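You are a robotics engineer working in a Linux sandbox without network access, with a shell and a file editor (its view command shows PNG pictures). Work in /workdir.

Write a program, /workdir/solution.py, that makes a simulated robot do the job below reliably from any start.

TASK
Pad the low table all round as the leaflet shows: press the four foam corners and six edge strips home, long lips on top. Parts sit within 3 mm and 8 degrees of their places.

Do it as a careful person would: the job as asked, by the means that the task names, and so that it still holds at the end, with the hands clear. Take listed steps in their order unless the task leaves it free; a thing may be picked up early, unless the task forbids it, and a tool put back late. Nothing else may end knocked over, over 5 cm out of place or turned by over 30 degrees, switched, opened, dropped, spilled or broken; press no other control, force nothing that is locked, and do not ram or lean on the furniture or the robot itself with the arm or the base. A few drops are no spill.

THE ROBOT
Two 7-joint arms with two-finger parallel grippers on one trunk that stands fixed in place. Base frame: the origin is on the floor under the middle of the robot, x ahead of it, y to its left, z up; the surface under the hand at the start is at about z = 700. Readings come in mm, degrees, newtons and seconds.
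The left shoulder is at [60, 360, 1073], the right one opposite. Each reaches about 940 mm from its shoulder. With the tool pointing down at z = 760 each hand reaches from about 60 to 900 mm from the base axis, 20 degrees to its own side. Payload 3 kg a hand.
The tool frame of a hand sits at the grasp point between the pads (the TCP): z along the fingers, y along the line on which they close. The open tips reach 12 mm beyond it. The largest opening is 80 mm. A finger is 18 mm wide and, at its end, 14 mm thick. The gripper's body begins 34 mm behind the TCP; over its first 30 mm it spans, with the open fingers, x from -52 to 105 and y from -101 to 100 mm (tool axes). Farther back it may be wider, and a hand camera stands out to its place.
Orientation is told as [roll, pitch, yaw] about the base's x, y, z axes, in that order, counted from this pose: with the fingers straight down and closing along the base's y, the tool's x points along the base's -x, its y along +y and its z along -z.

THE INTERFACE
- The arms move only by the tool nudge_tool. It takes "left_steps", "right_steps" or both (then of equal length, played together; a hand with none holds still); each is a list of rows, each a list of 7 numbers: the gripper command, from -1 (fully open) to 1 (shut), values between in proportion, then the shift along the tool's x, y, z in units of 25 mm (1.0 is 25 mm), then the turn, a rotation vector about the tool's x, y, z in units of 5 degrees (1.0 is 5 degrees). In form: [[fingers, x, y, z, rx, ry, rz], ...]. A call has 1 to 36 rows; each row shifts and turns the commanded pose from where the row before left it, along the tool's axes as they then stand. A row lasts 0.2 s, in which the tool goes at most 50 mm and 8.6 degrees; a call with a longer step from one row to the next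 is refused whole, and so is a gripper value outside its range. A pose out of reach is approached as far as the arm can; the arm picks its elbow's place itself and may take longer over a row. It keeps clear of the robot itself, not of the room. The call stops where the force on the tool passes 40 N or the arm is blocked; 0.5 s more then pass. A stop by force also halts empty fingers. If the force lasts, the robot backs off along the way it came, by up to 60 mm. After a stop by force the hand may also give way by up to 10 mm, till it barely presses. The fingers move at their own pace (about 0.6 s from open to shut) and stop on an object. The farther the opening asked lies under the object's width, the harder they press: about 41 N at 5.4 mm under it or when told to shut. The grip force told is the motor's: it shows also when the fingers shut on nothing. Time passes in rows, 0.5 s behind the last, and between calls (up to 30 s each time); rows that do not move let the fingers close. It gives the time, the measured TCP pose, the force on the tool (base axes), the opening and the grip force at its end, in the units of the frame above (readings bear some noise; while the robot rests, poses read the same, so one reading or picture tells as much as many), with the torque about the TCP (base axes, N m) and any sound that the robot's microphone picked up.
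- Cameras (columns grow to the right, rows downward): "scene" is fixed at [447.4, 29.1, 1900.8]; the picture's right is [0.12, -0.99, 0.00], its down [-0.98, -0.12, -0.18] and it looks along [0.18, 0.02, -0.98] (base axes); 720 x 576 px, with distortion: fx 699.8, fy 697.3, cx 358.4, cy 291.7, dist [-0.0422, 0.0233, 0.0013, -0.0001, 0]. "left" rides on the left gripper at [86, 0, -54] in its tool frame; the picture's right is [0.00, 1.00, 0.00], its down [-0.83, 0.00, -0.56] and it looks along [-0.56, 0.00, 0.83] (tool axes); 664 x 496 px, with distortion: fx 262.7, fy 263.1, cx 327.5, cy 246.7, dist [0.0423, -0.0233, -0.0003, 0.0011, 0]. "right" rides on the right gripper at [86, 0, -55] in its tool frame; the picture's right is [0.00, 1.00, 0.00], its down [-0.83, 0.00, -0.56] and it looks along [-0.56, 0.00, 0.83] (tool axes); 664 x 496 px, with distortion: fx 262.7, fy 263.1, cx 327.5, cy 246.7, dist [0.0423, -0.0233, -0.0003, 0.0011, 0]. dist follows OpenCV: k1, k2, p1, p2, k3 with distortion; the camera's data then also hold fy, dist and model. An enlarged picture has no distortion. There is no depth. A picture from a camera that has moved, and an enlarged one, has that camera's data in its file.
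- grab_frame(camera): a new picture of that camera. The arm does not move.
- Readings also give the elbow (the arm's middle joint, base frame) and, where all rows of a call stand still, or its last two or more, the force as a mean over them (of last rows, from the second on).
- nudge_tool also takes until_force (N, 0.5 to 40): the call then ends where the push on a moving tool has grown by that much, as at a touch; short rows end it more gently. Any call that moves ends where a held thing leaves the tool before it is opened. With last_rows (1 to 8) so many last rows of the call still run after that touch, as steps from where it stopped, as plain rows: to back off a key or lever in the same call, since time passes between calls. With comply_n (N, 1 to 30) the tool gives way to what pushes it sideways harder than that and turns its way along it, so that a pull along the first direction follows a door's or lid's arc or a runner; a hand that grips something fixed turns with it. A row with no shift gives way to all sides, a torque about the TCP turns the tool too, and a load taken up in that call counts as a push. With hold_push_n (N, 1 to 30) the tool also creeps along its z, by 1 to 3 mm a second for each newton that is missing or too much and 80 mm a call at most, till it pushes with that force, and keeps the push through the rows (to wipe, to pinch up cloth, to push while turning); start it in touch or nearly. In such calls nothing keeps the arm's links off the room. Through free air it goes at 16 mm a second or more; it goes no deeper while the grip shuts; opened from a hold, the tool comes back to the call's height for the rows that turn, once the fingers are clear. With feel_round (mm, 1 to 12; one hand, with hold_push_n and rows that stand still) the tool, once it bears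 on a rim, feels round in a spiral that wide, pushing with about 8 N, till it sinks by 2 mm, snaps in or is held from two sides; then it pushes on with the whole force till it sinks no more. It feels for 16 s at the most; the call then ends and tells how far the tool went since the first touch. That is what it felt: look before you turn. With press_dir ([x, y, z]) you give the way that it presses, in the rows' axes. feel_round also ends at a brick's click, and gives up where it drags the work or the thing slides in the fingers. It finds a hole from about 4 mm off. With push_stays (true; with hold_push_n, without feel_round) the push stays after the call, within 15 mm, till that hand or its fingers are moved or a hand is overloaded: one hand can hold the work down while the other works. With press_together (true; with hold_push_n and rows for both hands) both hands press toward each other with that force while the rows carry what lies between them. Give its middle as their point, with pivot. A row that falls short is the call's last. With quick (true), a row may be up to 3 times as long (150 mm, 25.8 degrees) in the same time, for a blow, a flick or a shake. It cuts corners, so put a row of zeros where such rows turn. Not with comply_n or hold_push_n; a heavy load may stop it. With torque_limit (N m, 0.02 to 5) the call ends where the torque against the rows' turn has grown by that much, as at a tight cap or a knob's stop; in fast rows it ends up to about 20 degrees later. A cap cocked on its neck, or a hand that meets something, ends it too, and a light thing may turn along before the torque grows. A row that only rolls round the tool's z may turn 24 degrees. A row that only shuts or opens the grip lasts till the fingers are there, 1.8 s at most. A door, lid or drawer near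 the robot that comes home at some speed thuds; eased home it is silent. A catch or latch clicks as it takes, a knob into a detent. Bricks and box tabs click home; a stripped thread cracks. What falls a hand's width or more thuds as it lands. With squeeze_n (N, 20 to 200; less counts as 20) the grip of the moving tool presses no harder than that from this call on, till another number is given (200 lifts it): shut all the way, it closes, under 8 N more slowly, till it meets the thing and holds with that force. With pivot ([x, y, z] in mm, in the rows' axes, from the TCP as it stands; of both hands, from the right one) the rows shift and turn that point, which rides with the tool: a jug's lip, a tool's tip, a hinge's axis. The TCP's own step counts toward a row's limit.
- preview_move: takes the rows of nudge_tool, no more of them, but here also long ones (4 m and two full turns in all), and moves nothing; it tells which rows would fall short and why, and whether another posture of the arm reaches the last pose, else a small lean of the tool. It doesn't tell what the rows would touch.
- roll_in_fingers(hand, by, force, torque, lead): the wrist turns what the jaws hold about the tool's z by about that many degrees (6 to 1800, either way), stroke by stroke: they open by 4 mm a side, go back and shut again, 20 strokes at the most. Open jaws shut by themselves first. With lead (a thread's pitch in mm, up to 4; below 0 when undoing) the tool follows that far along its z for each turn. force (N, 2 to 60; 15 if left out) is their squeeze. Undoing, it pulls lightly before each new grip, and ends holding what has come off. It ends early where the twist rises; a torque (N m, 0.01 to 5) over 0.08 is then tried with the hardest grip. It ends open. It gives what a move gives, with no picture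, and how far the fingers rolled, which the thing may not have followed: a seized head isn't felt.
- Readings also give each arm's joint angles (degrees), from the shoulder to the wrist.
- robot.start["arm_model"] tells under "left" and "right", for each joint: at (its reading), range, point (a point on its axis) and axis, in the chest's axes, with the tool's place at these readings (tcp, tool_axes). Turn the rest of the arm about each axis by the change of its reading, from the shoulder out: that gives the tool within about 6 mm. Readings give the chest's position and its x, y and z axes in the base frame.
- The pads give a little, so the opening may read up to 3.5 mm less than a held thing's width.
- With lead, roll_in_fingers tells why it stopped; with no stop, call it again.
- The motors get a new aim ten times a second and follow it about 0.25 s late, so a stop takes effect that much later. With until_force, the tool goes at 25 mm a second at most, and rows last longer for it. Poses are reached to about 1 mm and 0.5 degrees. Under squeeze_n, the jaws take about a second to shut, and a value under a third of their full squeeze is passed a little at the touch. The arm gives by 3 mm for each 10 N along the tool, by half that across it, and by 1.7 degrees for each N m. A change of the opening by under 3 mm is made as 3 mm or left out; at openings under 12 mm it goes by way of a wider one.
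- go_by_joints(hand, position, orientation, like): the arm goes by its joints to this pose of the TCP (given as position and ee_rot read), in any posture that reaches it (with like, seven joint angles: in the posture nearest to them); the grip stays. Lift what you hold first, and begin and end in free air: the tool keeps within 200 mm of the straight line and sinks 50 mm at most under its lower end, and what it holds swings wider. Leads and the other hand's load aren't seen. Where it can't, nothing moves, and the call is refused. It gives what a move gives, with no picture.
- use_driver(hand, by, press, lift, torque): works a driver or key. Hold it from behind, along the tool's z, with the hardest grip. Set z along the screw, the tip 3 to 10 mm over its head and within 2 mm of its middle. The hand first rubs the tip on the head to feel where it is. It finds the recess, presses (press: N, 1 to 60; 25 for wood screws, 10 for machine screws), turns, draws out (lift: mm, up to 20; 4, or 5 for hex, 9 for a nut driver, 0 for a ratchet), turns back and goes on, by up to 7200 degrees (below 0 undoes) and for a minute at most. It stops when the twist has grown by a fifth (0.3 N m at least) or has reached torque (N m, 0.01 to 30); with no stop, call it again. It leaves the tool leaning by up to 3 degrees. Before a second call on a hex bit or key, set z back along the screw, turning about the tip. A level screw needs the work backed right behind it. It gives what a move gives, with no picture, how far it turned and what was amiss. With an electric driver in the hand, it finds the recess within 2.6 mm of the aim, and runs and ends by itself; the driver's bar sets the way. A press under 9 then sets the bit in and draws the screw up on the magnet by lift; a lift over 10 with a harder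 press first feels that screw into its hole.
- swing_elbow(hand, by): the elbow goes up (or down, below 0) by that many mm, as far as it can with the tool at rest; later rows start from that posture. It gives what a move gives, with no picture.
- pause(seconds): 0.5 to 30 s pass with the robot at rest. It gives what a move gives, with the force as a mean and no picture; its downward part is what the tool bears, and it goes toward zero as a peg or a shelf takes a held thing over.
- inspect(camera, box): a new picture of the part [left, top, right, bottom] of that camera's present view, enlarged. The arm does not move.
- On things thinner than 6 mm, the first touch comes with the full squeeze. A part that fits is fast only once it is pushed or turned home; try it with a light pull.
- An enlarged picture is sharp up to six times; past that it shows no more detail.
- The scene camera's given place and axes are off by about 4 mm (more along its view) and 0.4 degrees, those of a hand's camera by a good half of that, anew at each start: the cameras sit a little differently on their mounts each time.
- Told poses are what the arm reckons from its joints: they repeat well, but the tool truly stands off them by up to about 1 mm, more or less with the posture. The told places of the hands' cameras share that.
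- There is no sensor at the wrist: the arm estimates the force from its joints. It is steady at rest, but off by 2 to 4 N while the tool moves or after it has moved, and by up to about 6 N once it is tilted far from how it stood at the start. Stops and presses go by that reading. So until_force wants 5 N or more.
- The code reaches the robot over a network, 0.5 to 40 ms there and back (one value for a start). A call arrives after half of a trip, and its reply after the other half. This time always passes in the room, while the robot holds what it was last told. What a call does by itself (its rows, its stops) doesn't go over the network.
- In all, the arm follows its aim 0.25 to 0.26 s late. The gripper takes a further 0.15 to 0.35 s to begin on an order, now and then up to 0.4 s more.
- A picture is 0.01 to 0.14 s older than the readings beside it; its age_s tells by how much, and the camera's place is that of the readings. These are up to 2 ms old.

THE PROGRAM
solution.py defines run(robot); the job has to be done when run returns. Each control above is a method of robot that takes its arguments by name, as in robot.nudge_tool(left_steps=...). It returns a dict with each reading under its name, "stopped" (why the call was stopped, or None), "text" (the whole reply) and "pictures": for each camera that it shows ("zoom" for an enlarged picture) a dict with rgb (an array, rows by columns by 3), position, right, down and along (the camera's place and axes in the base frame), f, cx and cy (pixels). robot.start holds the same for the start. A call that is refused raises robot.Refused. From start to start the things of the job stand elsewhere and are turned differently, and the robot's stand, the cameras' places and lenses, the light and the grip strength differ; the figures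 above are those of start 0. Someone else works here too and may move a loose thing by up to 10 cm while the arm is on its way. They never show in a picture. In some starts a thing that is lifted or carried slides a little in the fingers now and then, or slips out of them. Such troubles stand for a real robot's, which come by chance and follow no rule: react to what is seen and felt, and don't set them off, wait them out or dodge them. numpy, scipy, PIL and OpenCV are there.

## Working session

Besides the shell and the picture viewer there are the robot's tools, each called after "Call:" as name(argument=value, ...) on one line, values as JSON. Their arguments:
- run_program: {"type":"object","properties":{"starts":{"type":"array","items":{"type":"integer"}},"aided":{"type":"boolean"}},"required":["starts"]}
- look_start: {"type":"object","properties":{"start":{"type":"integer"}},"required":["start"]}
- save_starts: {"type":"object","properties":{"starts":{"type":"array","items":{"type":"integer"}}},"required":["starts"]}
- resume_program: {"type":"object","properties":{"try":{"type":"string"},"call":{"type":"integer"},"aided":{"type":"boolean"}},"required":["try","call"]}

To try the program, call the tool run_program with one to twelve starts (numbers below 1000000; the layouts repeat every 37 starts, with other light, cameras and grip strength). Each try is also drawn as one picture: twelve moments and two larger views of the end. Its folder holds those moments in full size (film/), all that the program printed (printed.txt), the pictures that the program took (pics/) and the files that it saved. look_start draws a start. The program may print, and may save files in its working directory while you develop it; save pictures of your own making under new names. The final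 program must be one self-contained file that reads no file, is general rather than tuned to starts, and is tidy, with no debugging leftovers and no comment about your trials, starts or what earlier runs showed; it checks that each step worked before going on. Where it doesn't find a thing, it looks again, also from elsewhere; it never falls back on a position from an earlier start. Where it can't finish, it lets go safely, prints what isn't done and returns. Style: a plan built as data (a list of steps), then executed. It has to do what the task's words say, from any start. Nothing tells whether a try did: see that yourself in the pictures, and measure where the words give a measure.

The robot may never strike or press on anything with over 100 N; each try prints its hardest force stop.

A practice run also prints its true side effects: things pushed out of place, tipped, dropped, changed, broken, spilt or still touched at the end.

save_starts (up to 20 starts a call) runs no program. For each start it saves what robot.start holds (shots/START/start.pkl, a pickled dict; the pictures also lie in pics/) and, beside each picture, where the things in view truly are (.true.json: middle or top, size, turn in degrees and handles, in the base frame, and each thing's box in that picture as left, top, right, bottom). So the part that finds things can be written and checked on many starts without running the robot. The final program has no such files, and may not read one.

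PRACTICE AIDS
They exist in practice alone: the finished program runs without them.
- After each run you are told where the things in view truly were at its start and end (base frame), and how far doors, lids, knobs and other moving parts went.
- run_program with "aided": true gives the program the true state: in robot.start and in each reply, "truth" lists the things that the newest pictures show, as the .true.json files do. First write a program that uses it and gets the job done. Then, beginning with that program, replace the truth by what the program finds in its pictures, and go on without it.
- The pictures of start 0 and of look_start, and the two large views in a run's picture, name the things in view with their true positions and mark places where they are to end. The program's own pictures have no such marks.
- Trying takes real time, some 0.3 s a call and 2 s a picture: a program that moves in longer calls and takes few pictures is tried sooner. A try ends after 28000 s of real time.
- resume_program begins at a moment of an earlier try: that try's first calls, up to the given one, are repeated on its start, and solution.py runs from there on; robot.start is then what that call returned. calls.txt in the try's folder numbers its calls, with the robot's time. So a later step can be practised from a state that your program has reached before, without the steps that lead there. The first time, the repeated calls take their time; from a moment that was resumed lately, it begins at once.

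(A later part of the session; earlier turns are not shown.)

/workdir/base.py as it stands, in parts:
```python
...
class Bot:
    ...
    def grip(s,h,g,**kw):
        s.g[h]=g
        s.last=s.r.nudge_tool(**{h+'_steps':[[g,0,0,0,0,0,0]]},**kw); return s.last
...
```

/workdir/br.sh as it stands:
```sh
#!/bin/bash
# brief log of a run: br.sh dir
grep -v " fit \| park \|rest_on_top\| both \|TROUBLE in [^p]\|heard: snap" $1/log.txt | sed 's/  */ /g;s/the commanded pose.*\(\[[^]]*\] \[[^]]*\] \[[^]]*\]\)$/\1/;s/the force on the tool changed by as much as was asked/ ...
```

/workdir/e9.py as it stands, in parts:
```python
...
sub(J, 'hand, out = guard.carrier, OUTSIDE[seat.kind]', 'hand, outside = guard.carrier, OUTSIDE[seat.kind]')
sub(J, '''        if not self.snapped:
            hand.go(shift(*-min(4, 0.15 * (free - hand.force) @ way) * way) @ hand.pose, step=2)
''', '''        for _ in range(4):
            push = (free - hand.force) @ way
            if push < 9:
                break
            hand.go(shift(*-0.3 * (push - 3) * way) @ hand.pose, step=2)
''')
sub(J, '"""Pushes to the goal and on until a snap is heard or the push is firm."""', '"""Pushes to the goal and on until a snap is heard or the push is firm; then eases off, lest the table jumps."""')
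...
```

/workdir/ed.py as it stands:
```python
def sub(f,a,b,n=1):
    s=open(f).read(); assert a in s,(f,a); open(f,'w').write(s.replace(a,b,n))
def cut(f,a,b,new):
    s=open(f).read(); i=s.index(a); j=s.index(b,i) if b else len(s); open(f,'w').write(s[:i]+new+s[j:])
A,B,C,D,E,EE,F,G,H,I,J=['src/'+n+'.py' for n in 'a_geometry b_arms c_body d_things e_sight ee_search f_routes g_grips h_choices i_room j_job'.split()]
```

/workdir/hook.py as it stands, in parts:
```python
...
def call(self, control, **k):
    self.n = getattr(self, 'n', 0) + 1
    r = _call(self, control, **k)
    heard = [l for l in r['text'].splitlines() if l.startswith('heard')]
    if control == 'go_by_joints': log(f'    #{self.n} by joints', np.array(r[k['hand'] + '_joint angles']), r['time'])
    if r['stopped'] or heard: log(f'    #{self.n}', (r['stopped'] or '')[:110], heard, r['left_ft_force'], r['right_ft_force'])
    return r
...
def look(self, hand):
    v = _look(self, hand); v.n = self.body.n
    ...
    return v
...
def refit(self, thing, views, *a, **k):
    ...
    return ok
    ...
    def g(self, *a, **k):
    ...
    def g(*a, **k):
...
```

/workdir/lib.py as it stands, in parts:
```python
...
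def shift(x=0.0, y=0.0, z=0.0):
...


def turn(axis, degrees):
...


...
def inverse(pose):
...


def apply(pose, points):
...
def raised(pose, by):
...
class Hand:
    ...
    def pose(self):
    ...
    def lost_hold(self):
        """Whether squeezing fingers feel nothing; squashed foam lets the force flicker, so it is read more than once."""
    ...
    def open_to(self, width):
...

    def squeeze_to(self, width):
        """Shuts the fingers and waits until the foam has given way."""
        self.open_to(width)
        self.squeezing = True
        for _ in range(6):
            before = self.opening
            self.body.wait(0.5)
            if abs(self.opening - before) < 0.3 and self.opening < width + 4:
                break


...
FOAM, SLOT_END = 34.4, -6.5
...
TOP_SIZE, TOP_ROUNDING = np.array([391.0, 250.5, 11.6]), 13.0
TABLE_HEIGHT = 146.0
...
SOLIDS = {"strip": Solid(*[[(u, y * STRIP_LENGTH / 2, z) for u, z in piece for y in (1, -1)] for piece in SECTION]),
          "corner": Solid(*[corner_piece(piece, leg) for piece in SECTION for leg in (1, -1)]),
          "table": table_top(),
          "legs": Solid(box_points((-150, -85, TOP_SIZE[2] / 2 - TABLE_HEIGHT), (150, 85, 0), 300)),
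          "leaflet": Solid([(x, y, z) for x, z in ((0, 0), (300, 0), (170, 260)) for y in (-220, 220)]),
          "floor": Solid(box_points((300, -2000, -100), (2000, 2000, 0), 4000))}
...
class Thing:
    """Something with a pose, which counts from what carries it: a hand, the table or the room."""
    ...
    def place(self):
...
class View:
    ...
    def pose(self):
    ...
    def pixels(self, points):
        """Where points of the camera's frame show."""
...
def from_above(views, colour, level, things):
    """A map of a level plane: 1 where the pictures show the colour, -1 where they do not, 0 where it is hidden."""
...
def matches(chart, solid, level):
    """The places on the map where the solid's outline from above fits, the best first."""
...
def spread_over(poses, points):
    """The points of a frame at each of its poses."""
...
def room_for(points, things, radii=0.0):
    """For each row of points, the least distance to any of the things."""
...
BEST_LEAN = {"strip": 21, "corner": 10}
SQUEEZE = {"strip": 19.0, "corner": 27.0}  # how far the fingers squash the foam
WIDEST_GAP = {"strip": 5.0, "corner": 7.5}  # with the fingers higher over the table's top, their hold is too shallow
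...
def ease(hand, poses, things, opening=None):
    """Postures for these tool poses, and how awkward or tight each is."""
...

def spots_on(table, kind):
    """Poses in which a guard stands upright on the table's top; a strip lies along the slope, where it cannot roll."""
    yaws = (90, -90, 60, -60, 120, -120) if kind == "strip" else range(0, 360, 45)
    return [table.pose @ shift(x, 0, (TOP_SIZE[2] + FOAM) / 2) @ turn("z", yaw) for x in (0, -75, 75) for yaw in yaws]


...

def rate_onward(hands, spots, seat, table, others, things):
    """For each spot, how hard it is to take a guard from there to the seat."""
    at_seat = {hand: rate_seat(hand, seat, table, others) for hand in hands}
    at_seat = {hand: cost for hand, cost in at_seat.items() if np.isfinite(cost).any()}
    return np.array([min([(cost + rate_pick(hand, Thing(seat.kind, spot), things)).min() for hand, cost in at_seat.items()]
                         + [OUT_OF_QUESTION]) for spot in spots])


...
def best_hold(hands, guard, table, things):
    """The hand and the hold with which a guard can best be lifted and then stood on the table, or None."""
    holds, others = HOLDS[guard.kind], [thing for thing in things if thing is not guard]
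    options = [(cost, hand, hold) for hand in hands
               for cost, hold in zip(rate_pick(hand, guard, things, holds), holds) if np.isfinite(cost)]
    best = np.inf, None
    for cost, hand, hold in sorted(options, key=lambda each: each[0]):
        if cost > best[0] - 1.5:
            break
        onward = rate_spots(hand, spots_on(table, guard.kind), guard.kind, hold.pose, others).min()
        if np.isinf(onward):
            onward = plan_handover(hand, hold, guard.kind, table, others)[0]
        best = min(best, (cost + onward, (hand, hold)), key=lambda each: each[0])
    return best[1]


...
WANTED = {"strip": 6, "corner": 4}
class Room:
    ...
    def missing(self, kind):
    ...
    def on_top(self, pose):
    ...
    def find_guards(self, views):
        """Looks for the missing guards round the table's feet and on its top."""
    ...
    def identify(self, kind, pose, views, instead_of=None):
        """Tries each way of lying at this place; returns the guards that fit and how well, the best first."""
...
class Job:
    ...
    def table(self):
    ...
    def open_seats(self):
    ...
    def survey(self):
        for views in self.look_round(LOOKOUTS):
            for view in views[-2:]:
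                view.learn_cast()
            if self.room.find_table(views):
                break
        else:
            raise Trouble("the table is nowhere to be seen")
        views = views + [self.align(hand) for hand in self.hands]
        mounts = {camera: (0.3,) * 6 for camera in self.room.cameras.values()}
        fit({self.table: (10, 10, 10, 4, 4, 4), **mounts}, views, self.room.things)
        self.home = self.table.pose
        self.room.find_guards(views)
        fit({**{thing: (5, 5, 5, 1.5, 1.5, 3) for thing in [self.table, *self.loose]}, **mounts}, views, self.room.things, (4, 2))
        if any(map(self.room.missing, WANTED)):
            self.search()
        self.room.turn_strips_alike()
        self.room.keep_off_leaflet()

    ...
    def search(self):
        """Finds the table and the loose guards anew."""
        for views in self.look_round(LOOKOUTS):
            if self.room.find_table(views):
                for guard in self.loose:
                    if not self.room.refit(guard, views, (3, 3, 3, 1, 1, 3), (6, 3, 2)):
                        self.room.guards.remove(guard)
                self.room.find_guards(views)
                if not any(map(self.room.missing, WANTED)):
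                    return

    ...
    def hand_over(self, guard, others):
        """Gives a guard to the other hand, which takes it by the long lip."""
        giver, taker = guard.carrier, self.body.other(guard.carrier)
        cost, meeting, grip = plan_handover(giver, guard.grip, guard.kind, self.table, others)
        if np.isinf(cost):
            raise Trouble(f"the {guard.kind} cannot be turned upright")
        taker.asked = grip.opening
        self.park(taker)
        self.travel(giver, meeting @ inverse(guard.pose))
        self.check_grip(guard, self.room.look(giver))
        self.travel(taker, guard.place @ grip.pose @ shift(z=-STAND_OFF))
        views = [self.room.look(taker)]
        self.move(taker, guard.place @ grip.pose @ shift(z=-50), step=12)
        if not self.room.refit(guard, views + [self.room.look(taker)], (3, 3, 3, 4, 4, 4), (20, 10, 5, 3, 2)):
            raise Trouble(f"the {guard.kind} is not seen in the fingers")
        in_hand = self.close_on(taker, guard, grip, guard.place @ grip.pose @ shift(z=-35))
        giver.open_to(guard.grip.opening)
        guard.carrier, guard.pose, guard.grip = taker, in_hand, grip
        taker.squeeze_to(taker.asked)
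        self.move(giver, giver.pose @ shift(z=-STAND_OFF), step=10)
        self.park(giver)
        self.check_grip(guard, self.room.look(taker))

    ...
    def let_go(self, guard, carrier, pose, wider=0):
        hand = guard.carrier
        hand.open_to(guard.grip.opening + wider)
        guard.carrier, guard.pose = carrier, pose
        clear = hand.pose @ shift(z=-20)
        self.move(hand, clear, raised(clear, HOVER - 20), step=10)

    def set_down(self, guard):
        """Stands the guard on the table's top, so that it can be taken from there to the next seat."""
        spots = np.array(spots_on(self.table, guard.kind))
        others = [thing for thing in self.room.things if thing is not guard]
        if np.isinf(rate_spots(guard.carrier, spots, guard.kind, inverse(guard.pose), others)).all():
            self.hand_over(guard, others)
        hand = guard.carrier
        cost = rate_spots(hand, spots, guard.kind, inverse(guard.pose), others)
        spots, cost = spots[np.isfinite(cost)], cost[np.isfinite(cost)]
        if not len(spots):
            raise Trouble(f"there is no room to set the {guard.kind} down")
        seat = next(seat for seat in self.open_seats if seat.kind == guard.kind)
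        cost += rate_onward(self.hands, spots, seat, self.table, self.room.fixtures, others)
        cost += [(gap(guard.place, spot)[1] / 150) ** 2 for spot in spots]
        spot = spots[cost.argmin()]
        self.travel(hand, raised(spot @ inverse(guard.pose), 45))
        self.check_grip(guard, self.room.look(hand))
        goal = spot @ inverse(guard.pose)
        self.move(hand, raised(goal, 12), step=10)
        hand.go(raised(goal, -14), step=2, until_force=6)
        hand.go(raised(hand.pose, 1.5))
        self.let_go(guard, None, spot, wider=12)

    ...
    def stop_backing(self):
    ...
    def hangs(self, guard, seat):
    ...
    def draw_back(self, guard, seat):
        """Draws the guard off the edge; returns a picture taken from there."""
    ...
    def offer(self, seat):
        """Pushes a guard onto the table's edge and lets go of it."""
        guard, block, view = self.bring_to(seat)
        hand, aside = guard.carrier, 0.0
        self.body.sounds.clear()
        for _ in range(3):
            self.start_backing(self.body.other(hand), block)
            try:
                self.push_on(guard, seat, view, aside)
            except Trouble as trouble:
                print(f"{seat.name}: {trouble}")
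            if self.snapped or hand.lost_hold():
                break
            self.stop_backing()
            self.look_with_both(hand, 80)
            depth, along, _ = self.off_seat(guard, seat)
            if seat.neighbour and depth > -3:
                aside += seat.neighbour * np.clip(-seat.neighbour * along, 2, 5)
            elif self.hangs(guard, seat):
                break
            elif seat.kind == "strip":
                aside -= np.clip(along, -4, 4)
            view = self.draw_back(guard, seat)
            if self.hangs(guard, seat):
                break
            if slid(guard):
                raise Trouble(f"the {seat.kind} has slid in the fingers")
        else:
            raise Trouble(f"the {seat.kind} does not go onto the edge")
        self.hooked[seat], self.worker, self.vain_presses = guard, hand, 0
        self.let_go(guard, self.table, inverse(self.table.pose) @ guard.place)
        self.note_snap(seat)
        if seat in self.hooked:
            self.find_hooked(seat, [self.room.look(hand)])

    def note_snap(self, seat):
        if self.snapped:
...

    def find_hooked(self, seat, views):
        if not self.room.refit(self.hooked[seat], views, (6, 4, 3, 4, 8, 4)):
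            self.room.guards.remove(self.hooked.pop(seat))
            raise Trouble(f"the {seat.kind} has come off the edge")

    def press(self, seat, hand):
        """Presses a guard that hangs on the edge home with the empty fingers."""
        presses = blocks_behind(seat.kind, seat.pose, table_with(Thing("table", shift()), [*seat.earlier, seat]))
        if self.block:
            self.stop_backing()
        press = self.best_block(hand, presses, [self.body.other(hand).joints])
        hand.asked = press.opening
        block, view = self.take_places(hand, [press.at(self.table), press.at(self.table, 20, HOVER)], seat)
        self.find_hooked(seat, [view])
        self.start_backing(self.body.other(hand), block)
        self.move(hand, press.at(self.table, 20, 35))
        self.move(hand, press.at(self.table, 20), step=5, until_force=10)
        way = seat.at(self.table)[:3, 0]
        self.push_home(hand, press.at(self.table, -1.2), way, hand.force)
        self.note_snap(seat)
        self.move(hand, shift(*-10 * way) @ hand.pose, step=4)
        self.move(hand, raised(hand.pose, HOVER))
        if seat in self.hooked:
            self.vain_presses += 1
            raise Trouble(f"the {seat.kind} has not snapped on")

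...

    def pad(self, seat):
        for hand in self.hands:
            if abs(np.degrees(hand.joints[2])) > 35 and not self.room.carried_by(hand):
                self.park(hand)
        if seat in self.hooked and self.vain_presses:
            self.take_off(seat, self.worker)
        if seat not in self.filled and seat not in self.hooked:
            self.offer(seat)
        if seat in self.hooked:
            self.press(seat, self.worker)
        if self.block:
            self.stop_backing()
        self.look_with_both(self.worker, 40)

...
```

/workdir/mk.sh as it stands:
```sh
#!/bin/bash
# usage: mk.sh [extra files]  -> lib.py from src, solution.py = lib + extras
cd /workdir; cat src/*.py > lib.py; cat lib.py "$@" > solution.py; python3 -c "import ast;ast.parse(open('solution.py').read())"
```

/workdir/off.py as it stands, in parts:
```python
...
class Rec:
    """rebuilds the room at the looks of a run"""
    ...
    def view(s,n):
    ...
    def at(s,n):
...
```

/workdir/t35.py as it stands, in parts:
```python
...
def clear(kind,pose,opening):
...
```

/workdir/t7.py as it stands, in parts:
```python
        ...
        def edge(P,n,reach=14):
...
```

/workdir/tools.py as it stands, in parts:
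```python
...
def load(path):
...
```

```bash
cd /workdir && python3 - <<'E'
from ed import *
sub(G,'SQUEEZE = {"strip": 19.0, "corner": 27.0}','SQUEEZE = {"strip": 15.0, "corner": 22.0}')
sub(C,'''    def squeeze_to(self, width):''','''    def release(self, width, opening):
        """Lets a thing of this width go; squashed foam is given time to swell, since it jumps out of quick fingers."""
        if self.squeezing and self.opening < width - 7:
            while self.asked < width + 2:
                self.open_to(self.asked + 3.2)
        self.open_to(opening)

    def squeeze_to(self, width):''')
sub(J,'giver.open_to(guard.grip.opening)','giver.release(guard.grip.width, guard.grip.opening)')
sub(J,'hand.open_to(guard.grip.opening + wider)','hand.release(guard.grip.width, guard.grip.opening + wider)')
cut(H,'def spots_on(','def rate_onward','''def spots_on(table, kind, things):
    """Free places in which a guard can stand upright on the table's top, those near the middle first."""
    places = [(0, 0), (-75, 0), (75, 0), *itertools.product((0, -70, 70), (-50, 50)), (-120, 0), (120, 0)]
    spots = np.array([table.pose @ shift(x, y, (TOP_SIZE[2] + FOAM) / 2) @ turn("z", yaw)
                      for x, y in places for yaw in range(0, 360, 30 if kind == "strip" else 45)])
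    points = spread_over(spots, SOLIDS[kind].points)
    inside = (np.abs(apply(inverse(table.pose), points)[..., :2]) < TOP_SIZE[:2] / 2 - 30).all(axis=(1, 2))
    return spots[inside & (room_for(points, [thing for thing in things if thing.colour == "pink"]) > 22)][:30]


def rate_spots(hand, spots, tool, things):
    """How hard it is to set a guard down at each spot, with the tool at this pose on it."""
    poses = [raised(spot @ tool, height) for spot in spots for height in (0, 60)]
    return ease(hand, poses, things)[1].reshape(-1, 2).max(axis=1)


''')
sub(H,'''        onward = rate_spots(hand, spots_on(table, guard.kind), guard.kind, hold.pose, others).min()
''','''        onward = rate_spots(hand, spots, hold.pose, others).min(initial=np.inf)
''')
sub(H,'''    best = np.inf, None
    for cost, hand, hold in sorted''','''    best, spots = (np.inf, None), spots_on(table, guard.kind, others)
    for cost, hand, hold in sorted''')
sub(J,'''        spots = np.array(spots_on(self.table, guard.kind))
        others = [thing for thing in self.room.things if thing is not guard]
        if np.isinf(rate_spots(guard.carrier, spots, guard.kind, inverse(guard.pose), others)).all():
''','''        others = [thing for thing in self.room.things if thing is not guard]
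        spots = spots_on(self.table, guard.kind, others)
        if np.isinf(rate_spots(guard.carrier, spots, inverse(guard.pose), others)).all():
''')
sub(J,'rate_spots(hand, spots, guard.kind, inverse(guard.pose), others)','rate_spots(hand, spots, inverse(guard.pose), others)')
sub(J,'''        for guard in self.loose:
            if guard.kind == seat.kind and all(''','''        for guard in sorted(self.loose, key=lambda each: not self.room.on_top(each.pose)):
            if guard.kind == seat.kind and all(''')
# snaps
sub(J,'''        hand, aside = guard.carrier, 0.0
        self.body.sounds.clear()
''','''        hand, aside = guard.carrier, 0.0
''')
cut(J,'''        self.hooked[seat], self.worker, self.vain_presses = guard, hand, 0
        self.let_go''','''    def find_hooked''','''        self.leave_on_edge(guard, seat)

    def leave_on_edge(self, guard, seat):
        self.hooked[seat], self.worker, self.vain_presses = guard, guard.carrier, 0
        self.let_go(guard, self.table, inverse(self.table.pose) @ guard.place)
        self.note_snap(seat)
        if seat in self.hooked:
            self.find_hooked(seat, [self.room.look(self.worker)])

    def note_snap(self, seat):
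        if self.snapped:
            self.body.sounds.clear()
            self.filled[seat] = self.hooked.pop(seat)
            self.filled[seat].pose = seat.pose

''')
cut(J,'''        self.draw_back(guard, seat)
        if self.hangs(guard, seat):
            self.hooked[seat], self.vain_presses = guard, 0''','''    def pad(''','''        if not self.snapped:
            self.draw_back(guard, seat)
        if self.snapped or self.hangs(guard, seat):
            self.leave_on_edge(guard, seat)
        else:
            self.set_down(guard)

''')
sub(J,'''        if self.block:
            self.stop_backing()
        for hand in self.hands:
            if hand.lost_hold():''','''        if self.block:
            self.stop_backing()
        if self.held and self.snapped:
            self.leave_on_edge(self.held, self.open_seats[0])
        for hand in self.hands:
            if hand.lost_hold():''')
sub(J,'''                self.room.find_guards(views)
                if not any(map(self.room.missing, WANTED)):
                    return
''','''                for seat in self.open_seats[:1]:
                    self.check_seat(seat, views)
                self.room.find_guards(views)
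                if not any(map(self.room.missing, WANTED)):
                    return

    def check_seat(self, seat, views):
        """Sees whether a guard that has left the fingers has stayed on the edge."""
        if seat.tried and seat not in self.hooked and self.room.missing(seat.kind):
            guard = Thing(seat.kind, seat.pose, self.table, seat.tried[-1][1])
            self.room.guards.append(guard)
            if self.room.refit(guard, views, (4, 4, 3, 4, 8, 4), (6, 3, 2)) and self.hangs(guard, seat):
                self.hooked[seat], self.worker, self.vain_presses = guard, seat.tried[-1][0], 0
            else:
                self.room.guards.remove(guard)
''')
sub(J,'''        if seat in self.hooked and self.vain_presses:
''','''        if seat in self.hooked:
            self.note_snap(seat)
        if seat in self.hooked and self.vain_presses:
''')
sub('hook.py',"""heard, r['left_ft_force'], r['right_ft_force'])""","""heard, r['left_ft_force'], r['right_ft_force'], *[(np.array(r[h.name + '_position'])) for h in self.hands if h.squeezing and 'left the' in (r['stopped'] or '')])""")
E
./mk.sh hook.py; for s in 12 27 8; do echo == $s; tail -4 runs/041_start$s/printed.txt | cut -c1-200; W=150 ./br.sh runs/041_start$s | tail -12; done
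```

```text
== 12
press on the other corner of the second long side: no corner can be brought there
press on the other corner of the second long side: no corner can be brought there
press on the other corner of the second long side: no corner can be brought there
Not done: press on the other corner of the second long side; press on the strip of one short side; press on the strip of the other short side; press on one strip of the second long side; press on the 
#539 t=752 search
#543 t=756 pad the other corner second long side
 #543 choose NONE
#543 t=756 move_table 
 TROUBLE in pad no corner can be brought there
#543 t=756 recover
#543 t=756 search
#547 t=760 pad the other corner second long side
 #547 choose NONE
#547 t=760 move_table 
 TROUBLE in pad no corner can be brought there
#547 t=760 withdraw
== 27
press on the other corner of the second long side: no corner can be brought there
press on the other corner of the second long side: no corner can be brought there
press on the other corner of the second long side: no corner can be brought there
Not done: press on the other corner of the second long side; press on the strip of one short side; press on the strip of the other short side; press on one strip of the second long side; press on the 
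#573 t=796 search
#589 t=825 pad the other corner second long side
 #589 choose NONE
 TROUBLE in pad no corner can be brought there
#589 t=825 recover
#589 t=825 search
#605 t=854 pad the other corner second long side
 #605 choose NONE
 TROUBLE in pad no corner can be brought there
#605 t=854 withdraw
 #607 by joints [-14.9 -5.3 -0.7 123.5 -0.2 61.5 -80.5] 861.5
 #609 by joints [-16. -5.1 0.4 123.1 -0.1 62.2 -80.6] 865.2
== 8
press on the other corner of the second long side: no corner can be brought there
press on the other corner of the second long side: no corner can be brought there
press on the other corner of the second long side: no corner can be brought there
Not done: press on the other corner of the second long side; press on the strip of one short side; press on the strip of the other short side; press on one strip of the second long side; press on the 
 TROUBLE in pad no corner can be brought there
#604 t=906 recover
#604 t=906 search
#620 t=936 pad the other corner second long side
 #620 choose NONE
 TROUBLE in pad no corner can be brought there
#620 t=936 recover
#620 t=936 search
#636 t=966 pad the other corner second long side
 #636 choose NONE
 TROUBLE in pad no corner can be brought there
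#636 t=966 withdraw
```

```bash
cd /workdir && cat > t61.py <<'E'
from off import *
import sys
run,last=sys.argv[1],int(sys.argv[2]); p=np.array(sys.argv[3:6],float)
R=Rec('runs/'+run); ns=[n for n in R.R if n<=last][-8:]
vs=[R.view(n) for n in ns]; R.at(ns[-1]); room=R.room
print([(t.kind[0],t.place[:3,3].round().tolist()) for t in room.things])
ims=[]
for v in vs:
    im=np.clip(v.rgb[:,:,::-1]*1.3,0,255).astype('u1').copy(); px=v.pixels(apply(inverse(v.pose),p[None]))[0]
    cv2.circle(im,tuple(px.astype(int)),30,(0,255,0),1); ims.append(cv2.resize(im,(400,300),interpolation=cv2.INTER_AREA))
cv2.imwrite('pics/'+sys.argv[6],np.vstack([np.hstack(ims[:4]),np.hstack(ims[4:])]))
top=room.table.pose[2,3]+TOP_SIZE[2]/2; ground=top-TABLE_HEIGHT+4
for k in (2,4,6,8):
    ch=from_above(vs[:k],'pink',ground+FOAM/2,room.things)
    ms=list(matches(ch,SOLIDS['corner'],ground+FOAM/2)); print(k,[m[:3,3].round().tolist() for m in ms])
    for m in ms: print('  ',[(round(s,2),g.pose[:3,3].round().tolist()) for s,g in room.identify('corner',m,vs[:k])])
print([t for t in R.R[ns[-1]]['reading']['truth'] if np.linalg.norm(t['centre']-p)<30] if 0 else [t for n in ns for t in R.R[n]['reading']['truth'] if np.linalg.norm(np.array(t['centre'])-p)<30][:1])
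E
python3 t61.py 041_start8 636 547 358 734 a.png; python3 t61.py 041_start27 605 902 31 742 b.png
```

```text
[('t', [505.0, -74.0, 848.0]), ('l', [505.0, -74.0, 848.0]), ('l', [935.0, -28.0, 717.0]), ('s', [368.0, -66.0, 837.0]), ('s', [431.0, -190.0, 838.0]), ('s', [783.0, -356.0, 734.0]), ('s', [855.0, -356.0, 734.0]), ('s', [783.0, 313.0, 733.0]), ('s', [855.0, 313.0, 733.0]), ('c', [489.0, -284.0, 839.0]), ('c', [326.0, 37.0, 837.0]), ('c', [684.0, -186.0, 858.0])]
2 [[548.0, 360.0, 729.0]]
   []
4 [[544.0, 360.0, 729.0]]
   []
6 [[548.0, 360.0, 729.0]]
   []
8 [[548.0, 360.0, 729.0]]
   []
[{'name': 'foam corner piece', 'centre': [547.0, 358.0, 734.0], 'size': [93.0, 34.0, 66.0], 'yaw': 10.0, 'tilt': 36, 'foot_top_z': [687.0, 781.0]}]
[('t', [543.0, 102.0, 848.0]), ('l', [543.0, 102.0, 848.0]), ('l', [937.0, 123.0, 716.0]), ('s', [645.0, 9.0, 852.0]), ('s', [512.0, -33.0, 845.0]), ('s', [853.0, -207.0, 735.0]), ('s', [785.0, 467.0, 732.0]), ('s', [713.0, 467.0, 731.0]), ('s', [858.0, 467.0, 731.0]), ('c', [747.0, 51.0, 857.0]), ('c', [682.0, 260.0, 856.0]), ('c', [404.0, -57.0, 839.0])]
2 [[904.0, 44.0, 729.0]]
   []
4 [[904.0, 36.0, 729.0]]
   []
6 [[904.0, 36.0, 729.0]]
   []
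8 [[904.0, 36.0, 729.0]]
   []
[{'name': 'foam corner piece', 'centre': [902.0, 31.0, 742.0], 'size': [93.0, 34.0, 66.0], 'yaw': 124.0, 'tilt': 20, 'foot_top_z': [705.0, 779.0]}]
```

View /workdir/pics/a.png

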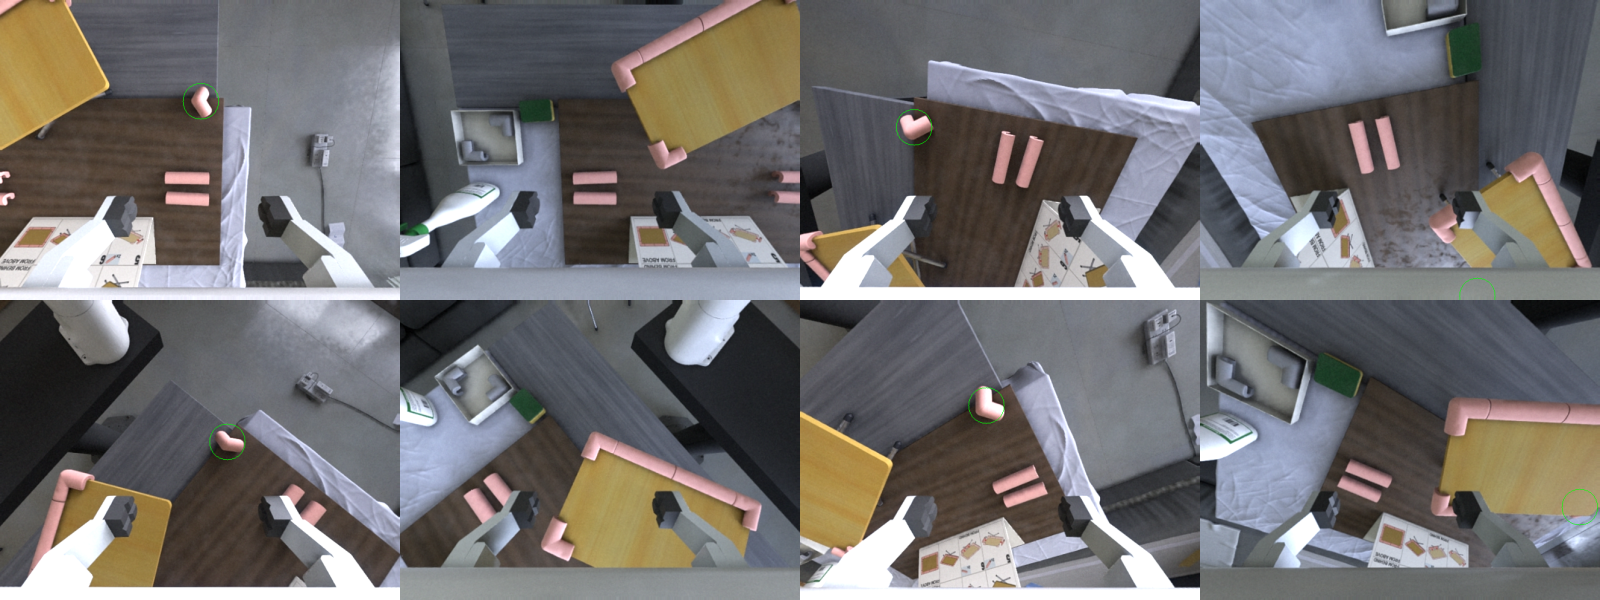

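View /workdir/pics/b.png

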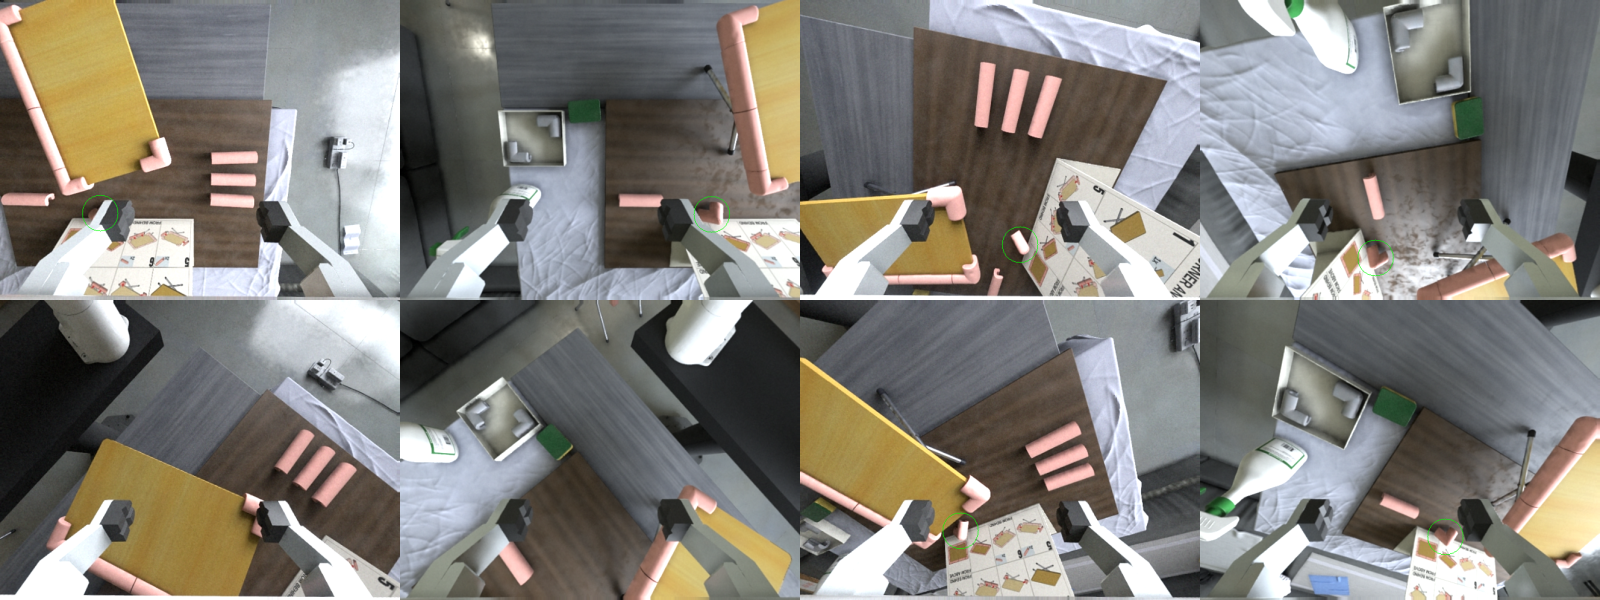

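```bash
cd /workdir && cat src/e_sight.py; sed -n 1,78p src/a_geometry.py | grep "^def\|^[A-Z]"; grep -h -o '{"name": "guard leaflet[^}]*}' shots/24/pics/*.true.json | head -1; python3 - <<'E'
import json,glob
for f in glob.glob('/workdir/shots/24/pics/*scene.true.json'):
    for t in json.load(open(f))['things']:
        if 'foam' not in t['name']: print(t)
E
```

```text
# ---------------------------------------------------------------- seeing

PINK = np.array([0.29, 0.03])  # the foam's log red/green and log green/blue
FINGER = Solid(box_points((-9.5, -0.5, -8), (9.5, 15, 10), 99),
               np.vstack([box_points((-10, 4, -8), (10, 16, -5), 99), box_points((-11, 8, -36), (11, 28, -22), 99)]))
PALM = Solid(box_points((-14, -104, -70), (14, 104, -34), 999))


@dataclass(eq=False)
class Camera:
    """What has been learned about a camera: how its mount is off, and its colour cast."""
    pose: np.ndarray = field(default_factory=shift)
    cast: np.ndarray = field(default_factory=lambda: np.zeros(2))


class View:
    """A picture without distortion, and where the robot was when it was taken."""

    def __init__(self, picture, camera, hands, owner):
        self.camera, self.owner = camera, owner
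        self.focal = np.array([picture["f"], picture.get("fy", picture["f"])])
        self.centre = np.array([picture["cx"], picture["cy"]])
        matrix = np.r_[np.c_[np.diag(self.focal), self.centre], [[0, 0, 1]]]
        self.size = np.array(picture["rgb"].shape[1::-1])
        maps = cv2.initUndistortRectifyMap(matrix, np.array(picture["dist"]), None, matrix, self.size, cv2.CV_32FC1)
        self.rgb = cv2.remap(np.float32(picture["rgb"]), *maps, cv2.INTER_LINEAR, borderMode=cv2.BORDER_REPLICATE)
        self.told = shift(*picture["position"])
        self.told[:3, :3] = Rotation.from_matrix(np.c_[picture["right"], picture["down"], picture["along"]]).as_matrix()
        self.tools = {hand: hand.pose for hand in hands}
        self.openings = {hand: hand.opening for hand in hands}
        self.widths = {hand: hand.opening + 2 + 0.1 * hand.read("gripper_force") for hand in hands}
        self.beads = np.vstack([np.c_[hand.arm.spheres(hand.joints)[0], hand.arm.beads[:, 3]]
                                for hand in hands if hand is not owner])
        self.classify()

    def chroma(self):
        logs = np.log(cv2.GaussianBlur(self.rgb, (0, 0), 0.7) + 4)
        return logs[..., :2] - logs[..., 1:]

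    def learn_cast(self):
        """Takes the camera's colour cast from the bright foam in this picture."""
        chroma, bright = self.chroma(), self.rgb[..., 0]
        foam = (chroma[..., 0] - chroma[..., 1] > 0.13) & (chroma[..., 0] > 0.16) & (bright > 70)
        foam = cv2.erode(np.uint8(foam), np.ones((5, 5))) > 0
        if foam.sum() > 400:
            self.camera.cast = np.median(chroma[foam & (bright > np.median(bright[foam]))], axis=0) - PINK
            self.classify()

    def classify(self):
        """How much each pixel, from 0 to 1, has the foam's and the table's colour."""
        gains = np.float32(np.exp([-self.camera.cast[0], 0, self.camera.cast[1]]))
        red, green, blue = np.moveaxis(cv2.GaussianBlur(self.rgb, (0, 0), 0.8) * gains, 2, 0)
        pink = red - green - 0.8 * np.maximum(green - blue, 0)
        foam = pink[pink > 0.12 * green + 5]
        pink /= 0.8 * np.median(foam) if len(foam) > 200 else 0.2 * green.mean() + 4
        overexposed = self.rgb[..., 0] > 243
        for _ in range(12):
            pink = np.where(overexposed, cv2.dilate(pink, np.ones((5, 5))), pink)
        yellow = np.minimum(green - blue - 0.8 * np.maximum(red - green, 0), 4 * (red - green) + 0.2 * green) / (0.2 * green + 6)
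        shaded_yellow = np.minimum(np.log((green + 4) / (blue + 4)) - 0.36, np.log((red + 4) / (green + 4))) / 0.16
        self.colours = {"pink": np.clip(pink, 0, 1), "yellow": np.clip(np.maximum(yellow, shaded_yellow), 0, 1)}

    @property
    def pose(self):
        return self.told @ self.camera.pose

    def frame_of(self, thing):
        """Where the thing was, in the camera's frame."""
        if thing.carrier in self.tools:
            squash = np.diag([1, min(1, self.widths[thing.carrier] / thing.grip.width), 1, 1])
            return inverse(self.pose) @ self.tools[thing.carrier] @ squash @ thing.pose
        return inverse(self.pose) @ thing.place

    def pixels(self, points):
        """Where points of the camera's frame show."""
        return self.centre + self.focal * points[..., :2] / np.maximum(points[..., 2:], 1)

    def rays(self, pixels):
        return np.c_[(pixels - self.centre) / self.focal, np.ones(len(pixels))]

    def inside(self, pixels, margin=10):
        return ((pixels > margin) & (pixels < self.size - 1 - margin)).all(axis=-1)

    def read(self, image, pixels):
        grid = np.float32(pixels).reshape(len(pixels), -1, 2)
        values = [cv2.remap(image, grid[k:k + 30000], None, cv2.INTER_LINEAR) for k in range(0, len(grid), 30000)]
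        return np.concatenate(values).reshape(pixels.shape[:-1] + image.shape[2:])

    def robot_depth(self, rays):
        """How far along each ray the robot itself gets in the way."""
        centres = apply(inverse(self.pose), self.beads[:, :3])
        along = unit(rays) @ centres.T
        covered = ((centres ** 2).sum(axis=1) - along ** 2 < (self.beads[:, 3] + 8) ** 2) & (along > 0)
        depth = np.where(covered, along - self.beads[:, 3], np.inf).min(axis=1) / np.linalg.norm(rays, axis=1)
        if self.owner:
            tool, half = inverse(self.pose) @ self.tools[self.owner], self.openings[self.owner] / 2
            for solid, frame in ((PALM, tool), (FINGER, tool @ shift(y=half)),
                                 (FINGER, tool @ turn("z", 180) @ shift(y=half))):
                depth = np.minimum(depth, cast(solid, frame, rays)[0])
        return depth

    def render(self, pixels, things):
        """For each pixel: the depth, the number of the thing that shows (-1 for none) and its normal."""
        rays = self.rays(pixels)
        hits = [cast(thing.solid, self.frame_of(thing), rays) for thing in things]
        depths, normals = map(np.array, zip(*hits))
        first, each = depths.argmin(axis=0), np.arange(len(rays))
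        return depths[first, each], np.where(np.isfinite(depths[first, each]), first, -1), normals[first, each]

    def outline(self, thing, things):
        """Points of the thing where its colour should end in this picture, and the way across that edge."""
        frame = self.frame_of(thing)
        edges, outward = thing.solid.outline(np.linalg.inv(frame)[:3, 3])
        marks = np.cumsum(np.linalg.norm(edges[:, 1] - edges[:, 0], axis=1))
        along = np.arange(0.5, marks[-1], 3.0 if thing.kind == "table" else 2.0)
        edge = np.searchsorted(marks, along)
        way = unit(edges[edge, 1] - edges[edge, 0])
        points = edges[edge, 1] - way * (marks[edge] - along)[:, None]
        seen = apply(frame, points)
        pixels = self.pixels(seen)
        across = unit(self.pixels(apply(frame, points + 0.1 * way)) - pixels) @ [[0, 1], [-1, 0]]
        across *= np.sign(((self.pixels(apply(frame, points + 0.1 * outward[edge])) - pixels) * across).sum(axis=1))[:, None]
        keep = np.flatnonzero((seen[:, 2] > 15) & self.inside(pixels, 12))
        keep = keep[np.unique((pixels[keep] // 4) @ (1, 999), return_index=True)[1]]
        if len(keep):
            probes = np.vstack([pixels[keep] + offset * across[keep] for offset in (-3, -0.7, 1, 3.5)])
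            depth, shown, _ = self.render(probes, things)
            shown = shown.reshape(4, -1)
            alike = np.array([other.colour == thing.colour for other in things] + [False])
            front = depth.reshape(4, -1)[2:] > seen[keep, 2] - 15
            free = self.robot_depth(self.rays(probes)).reshape(4, -1) > seen[keep, 2] + 25
            keep = keep[(shown[:2] == things.index(thing)).all(axis=0) & ~alike[shown[2:]].any(axis=0)
                        & front.all(axis=0) & free.all(axis=0)]
        return points[keep], across[keep]

    def find_edges(self, pixels, across, colour, reach):
        """How far across each pixel the colour really ends, and whether it was found to end."""
        steps = np.arange(-reach - 3, reach + 4)
        line = self.read(self.colours[colour], pixels[:, None] + steps[:, None] * across[:, None])
        sums = line[:, :-2] + line[:, 1:-1] + line[:, 2:]
        fall = (sums[:, :-4] - sums[:, 4:]) / 3
        best = (fall * np.exp(-0.5 * (steps[3:-3] / (1.5 * reach)) ** 2)).argmax(axis=1)
        offset = steps[3:-3][best].astype(float)
        fall, before = fall[np.arange(len(best)), best], sums[np.arange(len(best)), best] / 3
        found = (fall > np.maximum(0.5 * before, 0.25)) & self.inside(pixels + offset[:, None] * across)
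        for span in (3.0, 2.0):
            fine = offset[:, None] + np.linspace(-span, span, 13)
            line = self.read(self.rgb, pixels[:, None] + fine[..., None] * across[:, None]) ** 1.6
            change = (np.diff(line, axis=1) ** 2).sum(axis=2) + 1e-6
            offset = (change * (fine[:, 1:] + fine[:, :-1]) / 2).sum(axis=1) / change.sum(axis=1)
        return offset, found


def cast(solid, frame, rays):
    back = np.linalg.inv(frame)
    depth, normals = solid.hit(back[:3, 3], rays @ back[:3, :3].T)
    return depth, normals @ frame[:3, :3].T


def pixel_slope(view, seen, across):
    """How many pixels each point goes across its edge for a millimetre along each of the camera's axes."""
    slope = across * view.focal / seen[:, 2:]
    return np.c_[slope, -(slope * seen[:, :2]).sum(axis=1) / seen[:, 2]]


def match_edges(view, thing, things, reach, focus):
    """Points of the thing's outline, for each the line in the picture on which it should lie, and how much it counts."""
    points, across = view.outline(thing, things)
    if not len(points):
        return points, across, np.zeros(0), np.zeros(0), 0
    pixels = view.pixels(apply(view.frame_of(thing), points))
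    offset, found = view.find_edges(pixels, across, thing.colour, reach)
    counts = np.ones(len(points))
    if focus is not None:
        counts /= 1 + (np.linalg.norm(apply(thing.place, points) - focus, axis=1) / 115) ** 4
    return points[found], across[found], ((pixels * across).sum(axis=1) + offset)[found], counts[found], counts.sum()


def fit(doubts, views, things, reaches=(12, 6, 3, 2), focus=None):
    """Moves things and camera mounts until the outlines lie on the pictures' edges, above all near the focus.

    doubts gives, for each that may move, how far it may be off along and about its own axes.
    Returns the share of the outlines that then fit, and how many points that are.
    """
    free = list(doubts)
    first = [item.pose for item in free]
    weights = np.concatenate([1 / np.r_[doubt[:3], np.radians(doubt[3:])] for doubt in doubts.values()])
    moving = [thing for thing in things if thing.colour and (thing in doubts or thing.carrier in doubts)]
    for reach in reaches:
        edges = [(view, thing, *match_edges(view, thing, things, reach, focus)) for view in views for thing in moving]
        for _ in range(3):
            rows = [np.diag(weights)]
            errors = [weights * np.concatenate([untwist(inverse(a) @ item.pose) for a, item in zip(first, free)])]
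            good = 0
            for view, thing, points, across, lines, counts, _ in edges:
                seen = apply(view.frame_of(thing), points)
                error = (view.pixels(seen) * across).sum(axis=1) - lines
                slope = pixel_slope(view, seen, across)
                row = np.zeros((len(points), len(weights)))
                for k, item in enumerate(free):
                    if item in (thing, thing.carrier, view.camera):
                        frame, sign = (shift(), -1) if item is view.camera else (view.frame_of(item), 1)
                        local = sign * slope @ frame[:3, :3]
                        row[:, 6 * k:6 * k + 6] = np.c_[local, np.cross(apply(inverse(frame), seen), local)]
                trust = 0.5 * counts / np.sqrt(1 + (3 * error / reach) ** 2)
                rows.append(row * trust[:, None])
                errors.append(error * trust)
                good += counts @ (np.abs(error) < np.maximum(1.2, 0.7 * view.focal[0] / seen[:, 2]))
            step = np.linalg.lstsq(np.vstack(rows), -np.concatenate(errors), rcond=None)[0]
            for k, item in enumerate(free):
                item.pose = item.pose @ twist(step[6 * k:6 * k + 6])
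    return good / max(sum(each[-1] for each in edges), 1), int(good)


# Straight pieces of the outline of a wide open finger, on the face that the camera sees (tool y, z).
FINGER_OUTLINE = [((44.0, 9.2), (52.5, 9.2)), ((54.5, 7.0), (54.5, -4.5)), ((56.8, -8.4), (66.0, -21.4))]


def align_camera(view):
    """Finds where a hand's camera sits from the open fingers against the table's top; tells whether they fit."""
    ends = np.array([[(9.0, side * y, z) for y, z in line] for line in FINGER_OUTLINE for side in (1, -1)])
    points = np.linspace(ends[:, 0], ends[:, 1], 10).reshape(-1, 3)
    inward = np.cross(np.tile(unit(ends[:, 1] - ends[:, 0]), (10, 1)), (1, 0, 0)) * np.sign(points[:, 1:2])
    for reach in (18, 18, 8, 3, 2):
        tool = inverse(view.pose) @ view.tools[view.owner]
        seen = apply(tool, points)
        pixels = view.pixels(seen)
        along = unit(view.pixels(apply(tool, points + 0.1 * np.cross(inward, (1, 0, 0)))) - pixels)
        across = along @ [[0, 1], [-1, 0]]
        across *= np.sign(((view.pixels(apply(tool, points + 0.1 * inward)) - pixels) * across).sum(axis=1))[:, None]
        offset, found = view.find_edges(pixels, across, "yellow", reach)
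        slope = pixel_slope(view, seen, across)
        step = least_squares(lambda x: np.r_[(slope @ x + offset)[found], x / 20], np.zeros(3), loss="soft_l1").x
        view.camera.pose = view.camera.pose @ shift(*step)
    return (found & (np.abs(offset) < 1)).mean() > 0.7
Lengths are in mm, angles in degrees, forces in N; poses are 4 x 4 matrices.
A guard's frame has its origin in the middle of its bounding box, x towards
UP = np.array([0.0, 0.0, 1.0])
def shift(x=0.0, y=0.0, z=0.0):
def turn(axis, degrees):
def twist(step):
def untwist(pose):
def inverse(pose):
def apply(pose, points):
def unit(vector):
def gap(a, b):
def heading(vector):
def wrap(degrees):
FINGERS_DOWN = turn("y", 180)
{'name': 'low table', 'centre': [652.0, 20.0, 788.0], 'size': [384.0, 243.0, 146.0], 'yaw': -168.0, 'tilt': 0, 'foot_top_z': [715.0, 861.0], 'box': [233, 203, 455, 404]}
{'name': 'sponge', 'centre': [572.0, -535.0, 716.0], 'corners': [[605.0, -578.0, 703.0], [599.0, -488.0, 703.0], [539.0, -492.0, 703.0], [545.0, -582.0, 717.0]], 'top_z': 732.0, 'box': [540, 223, 551, 228]}
```

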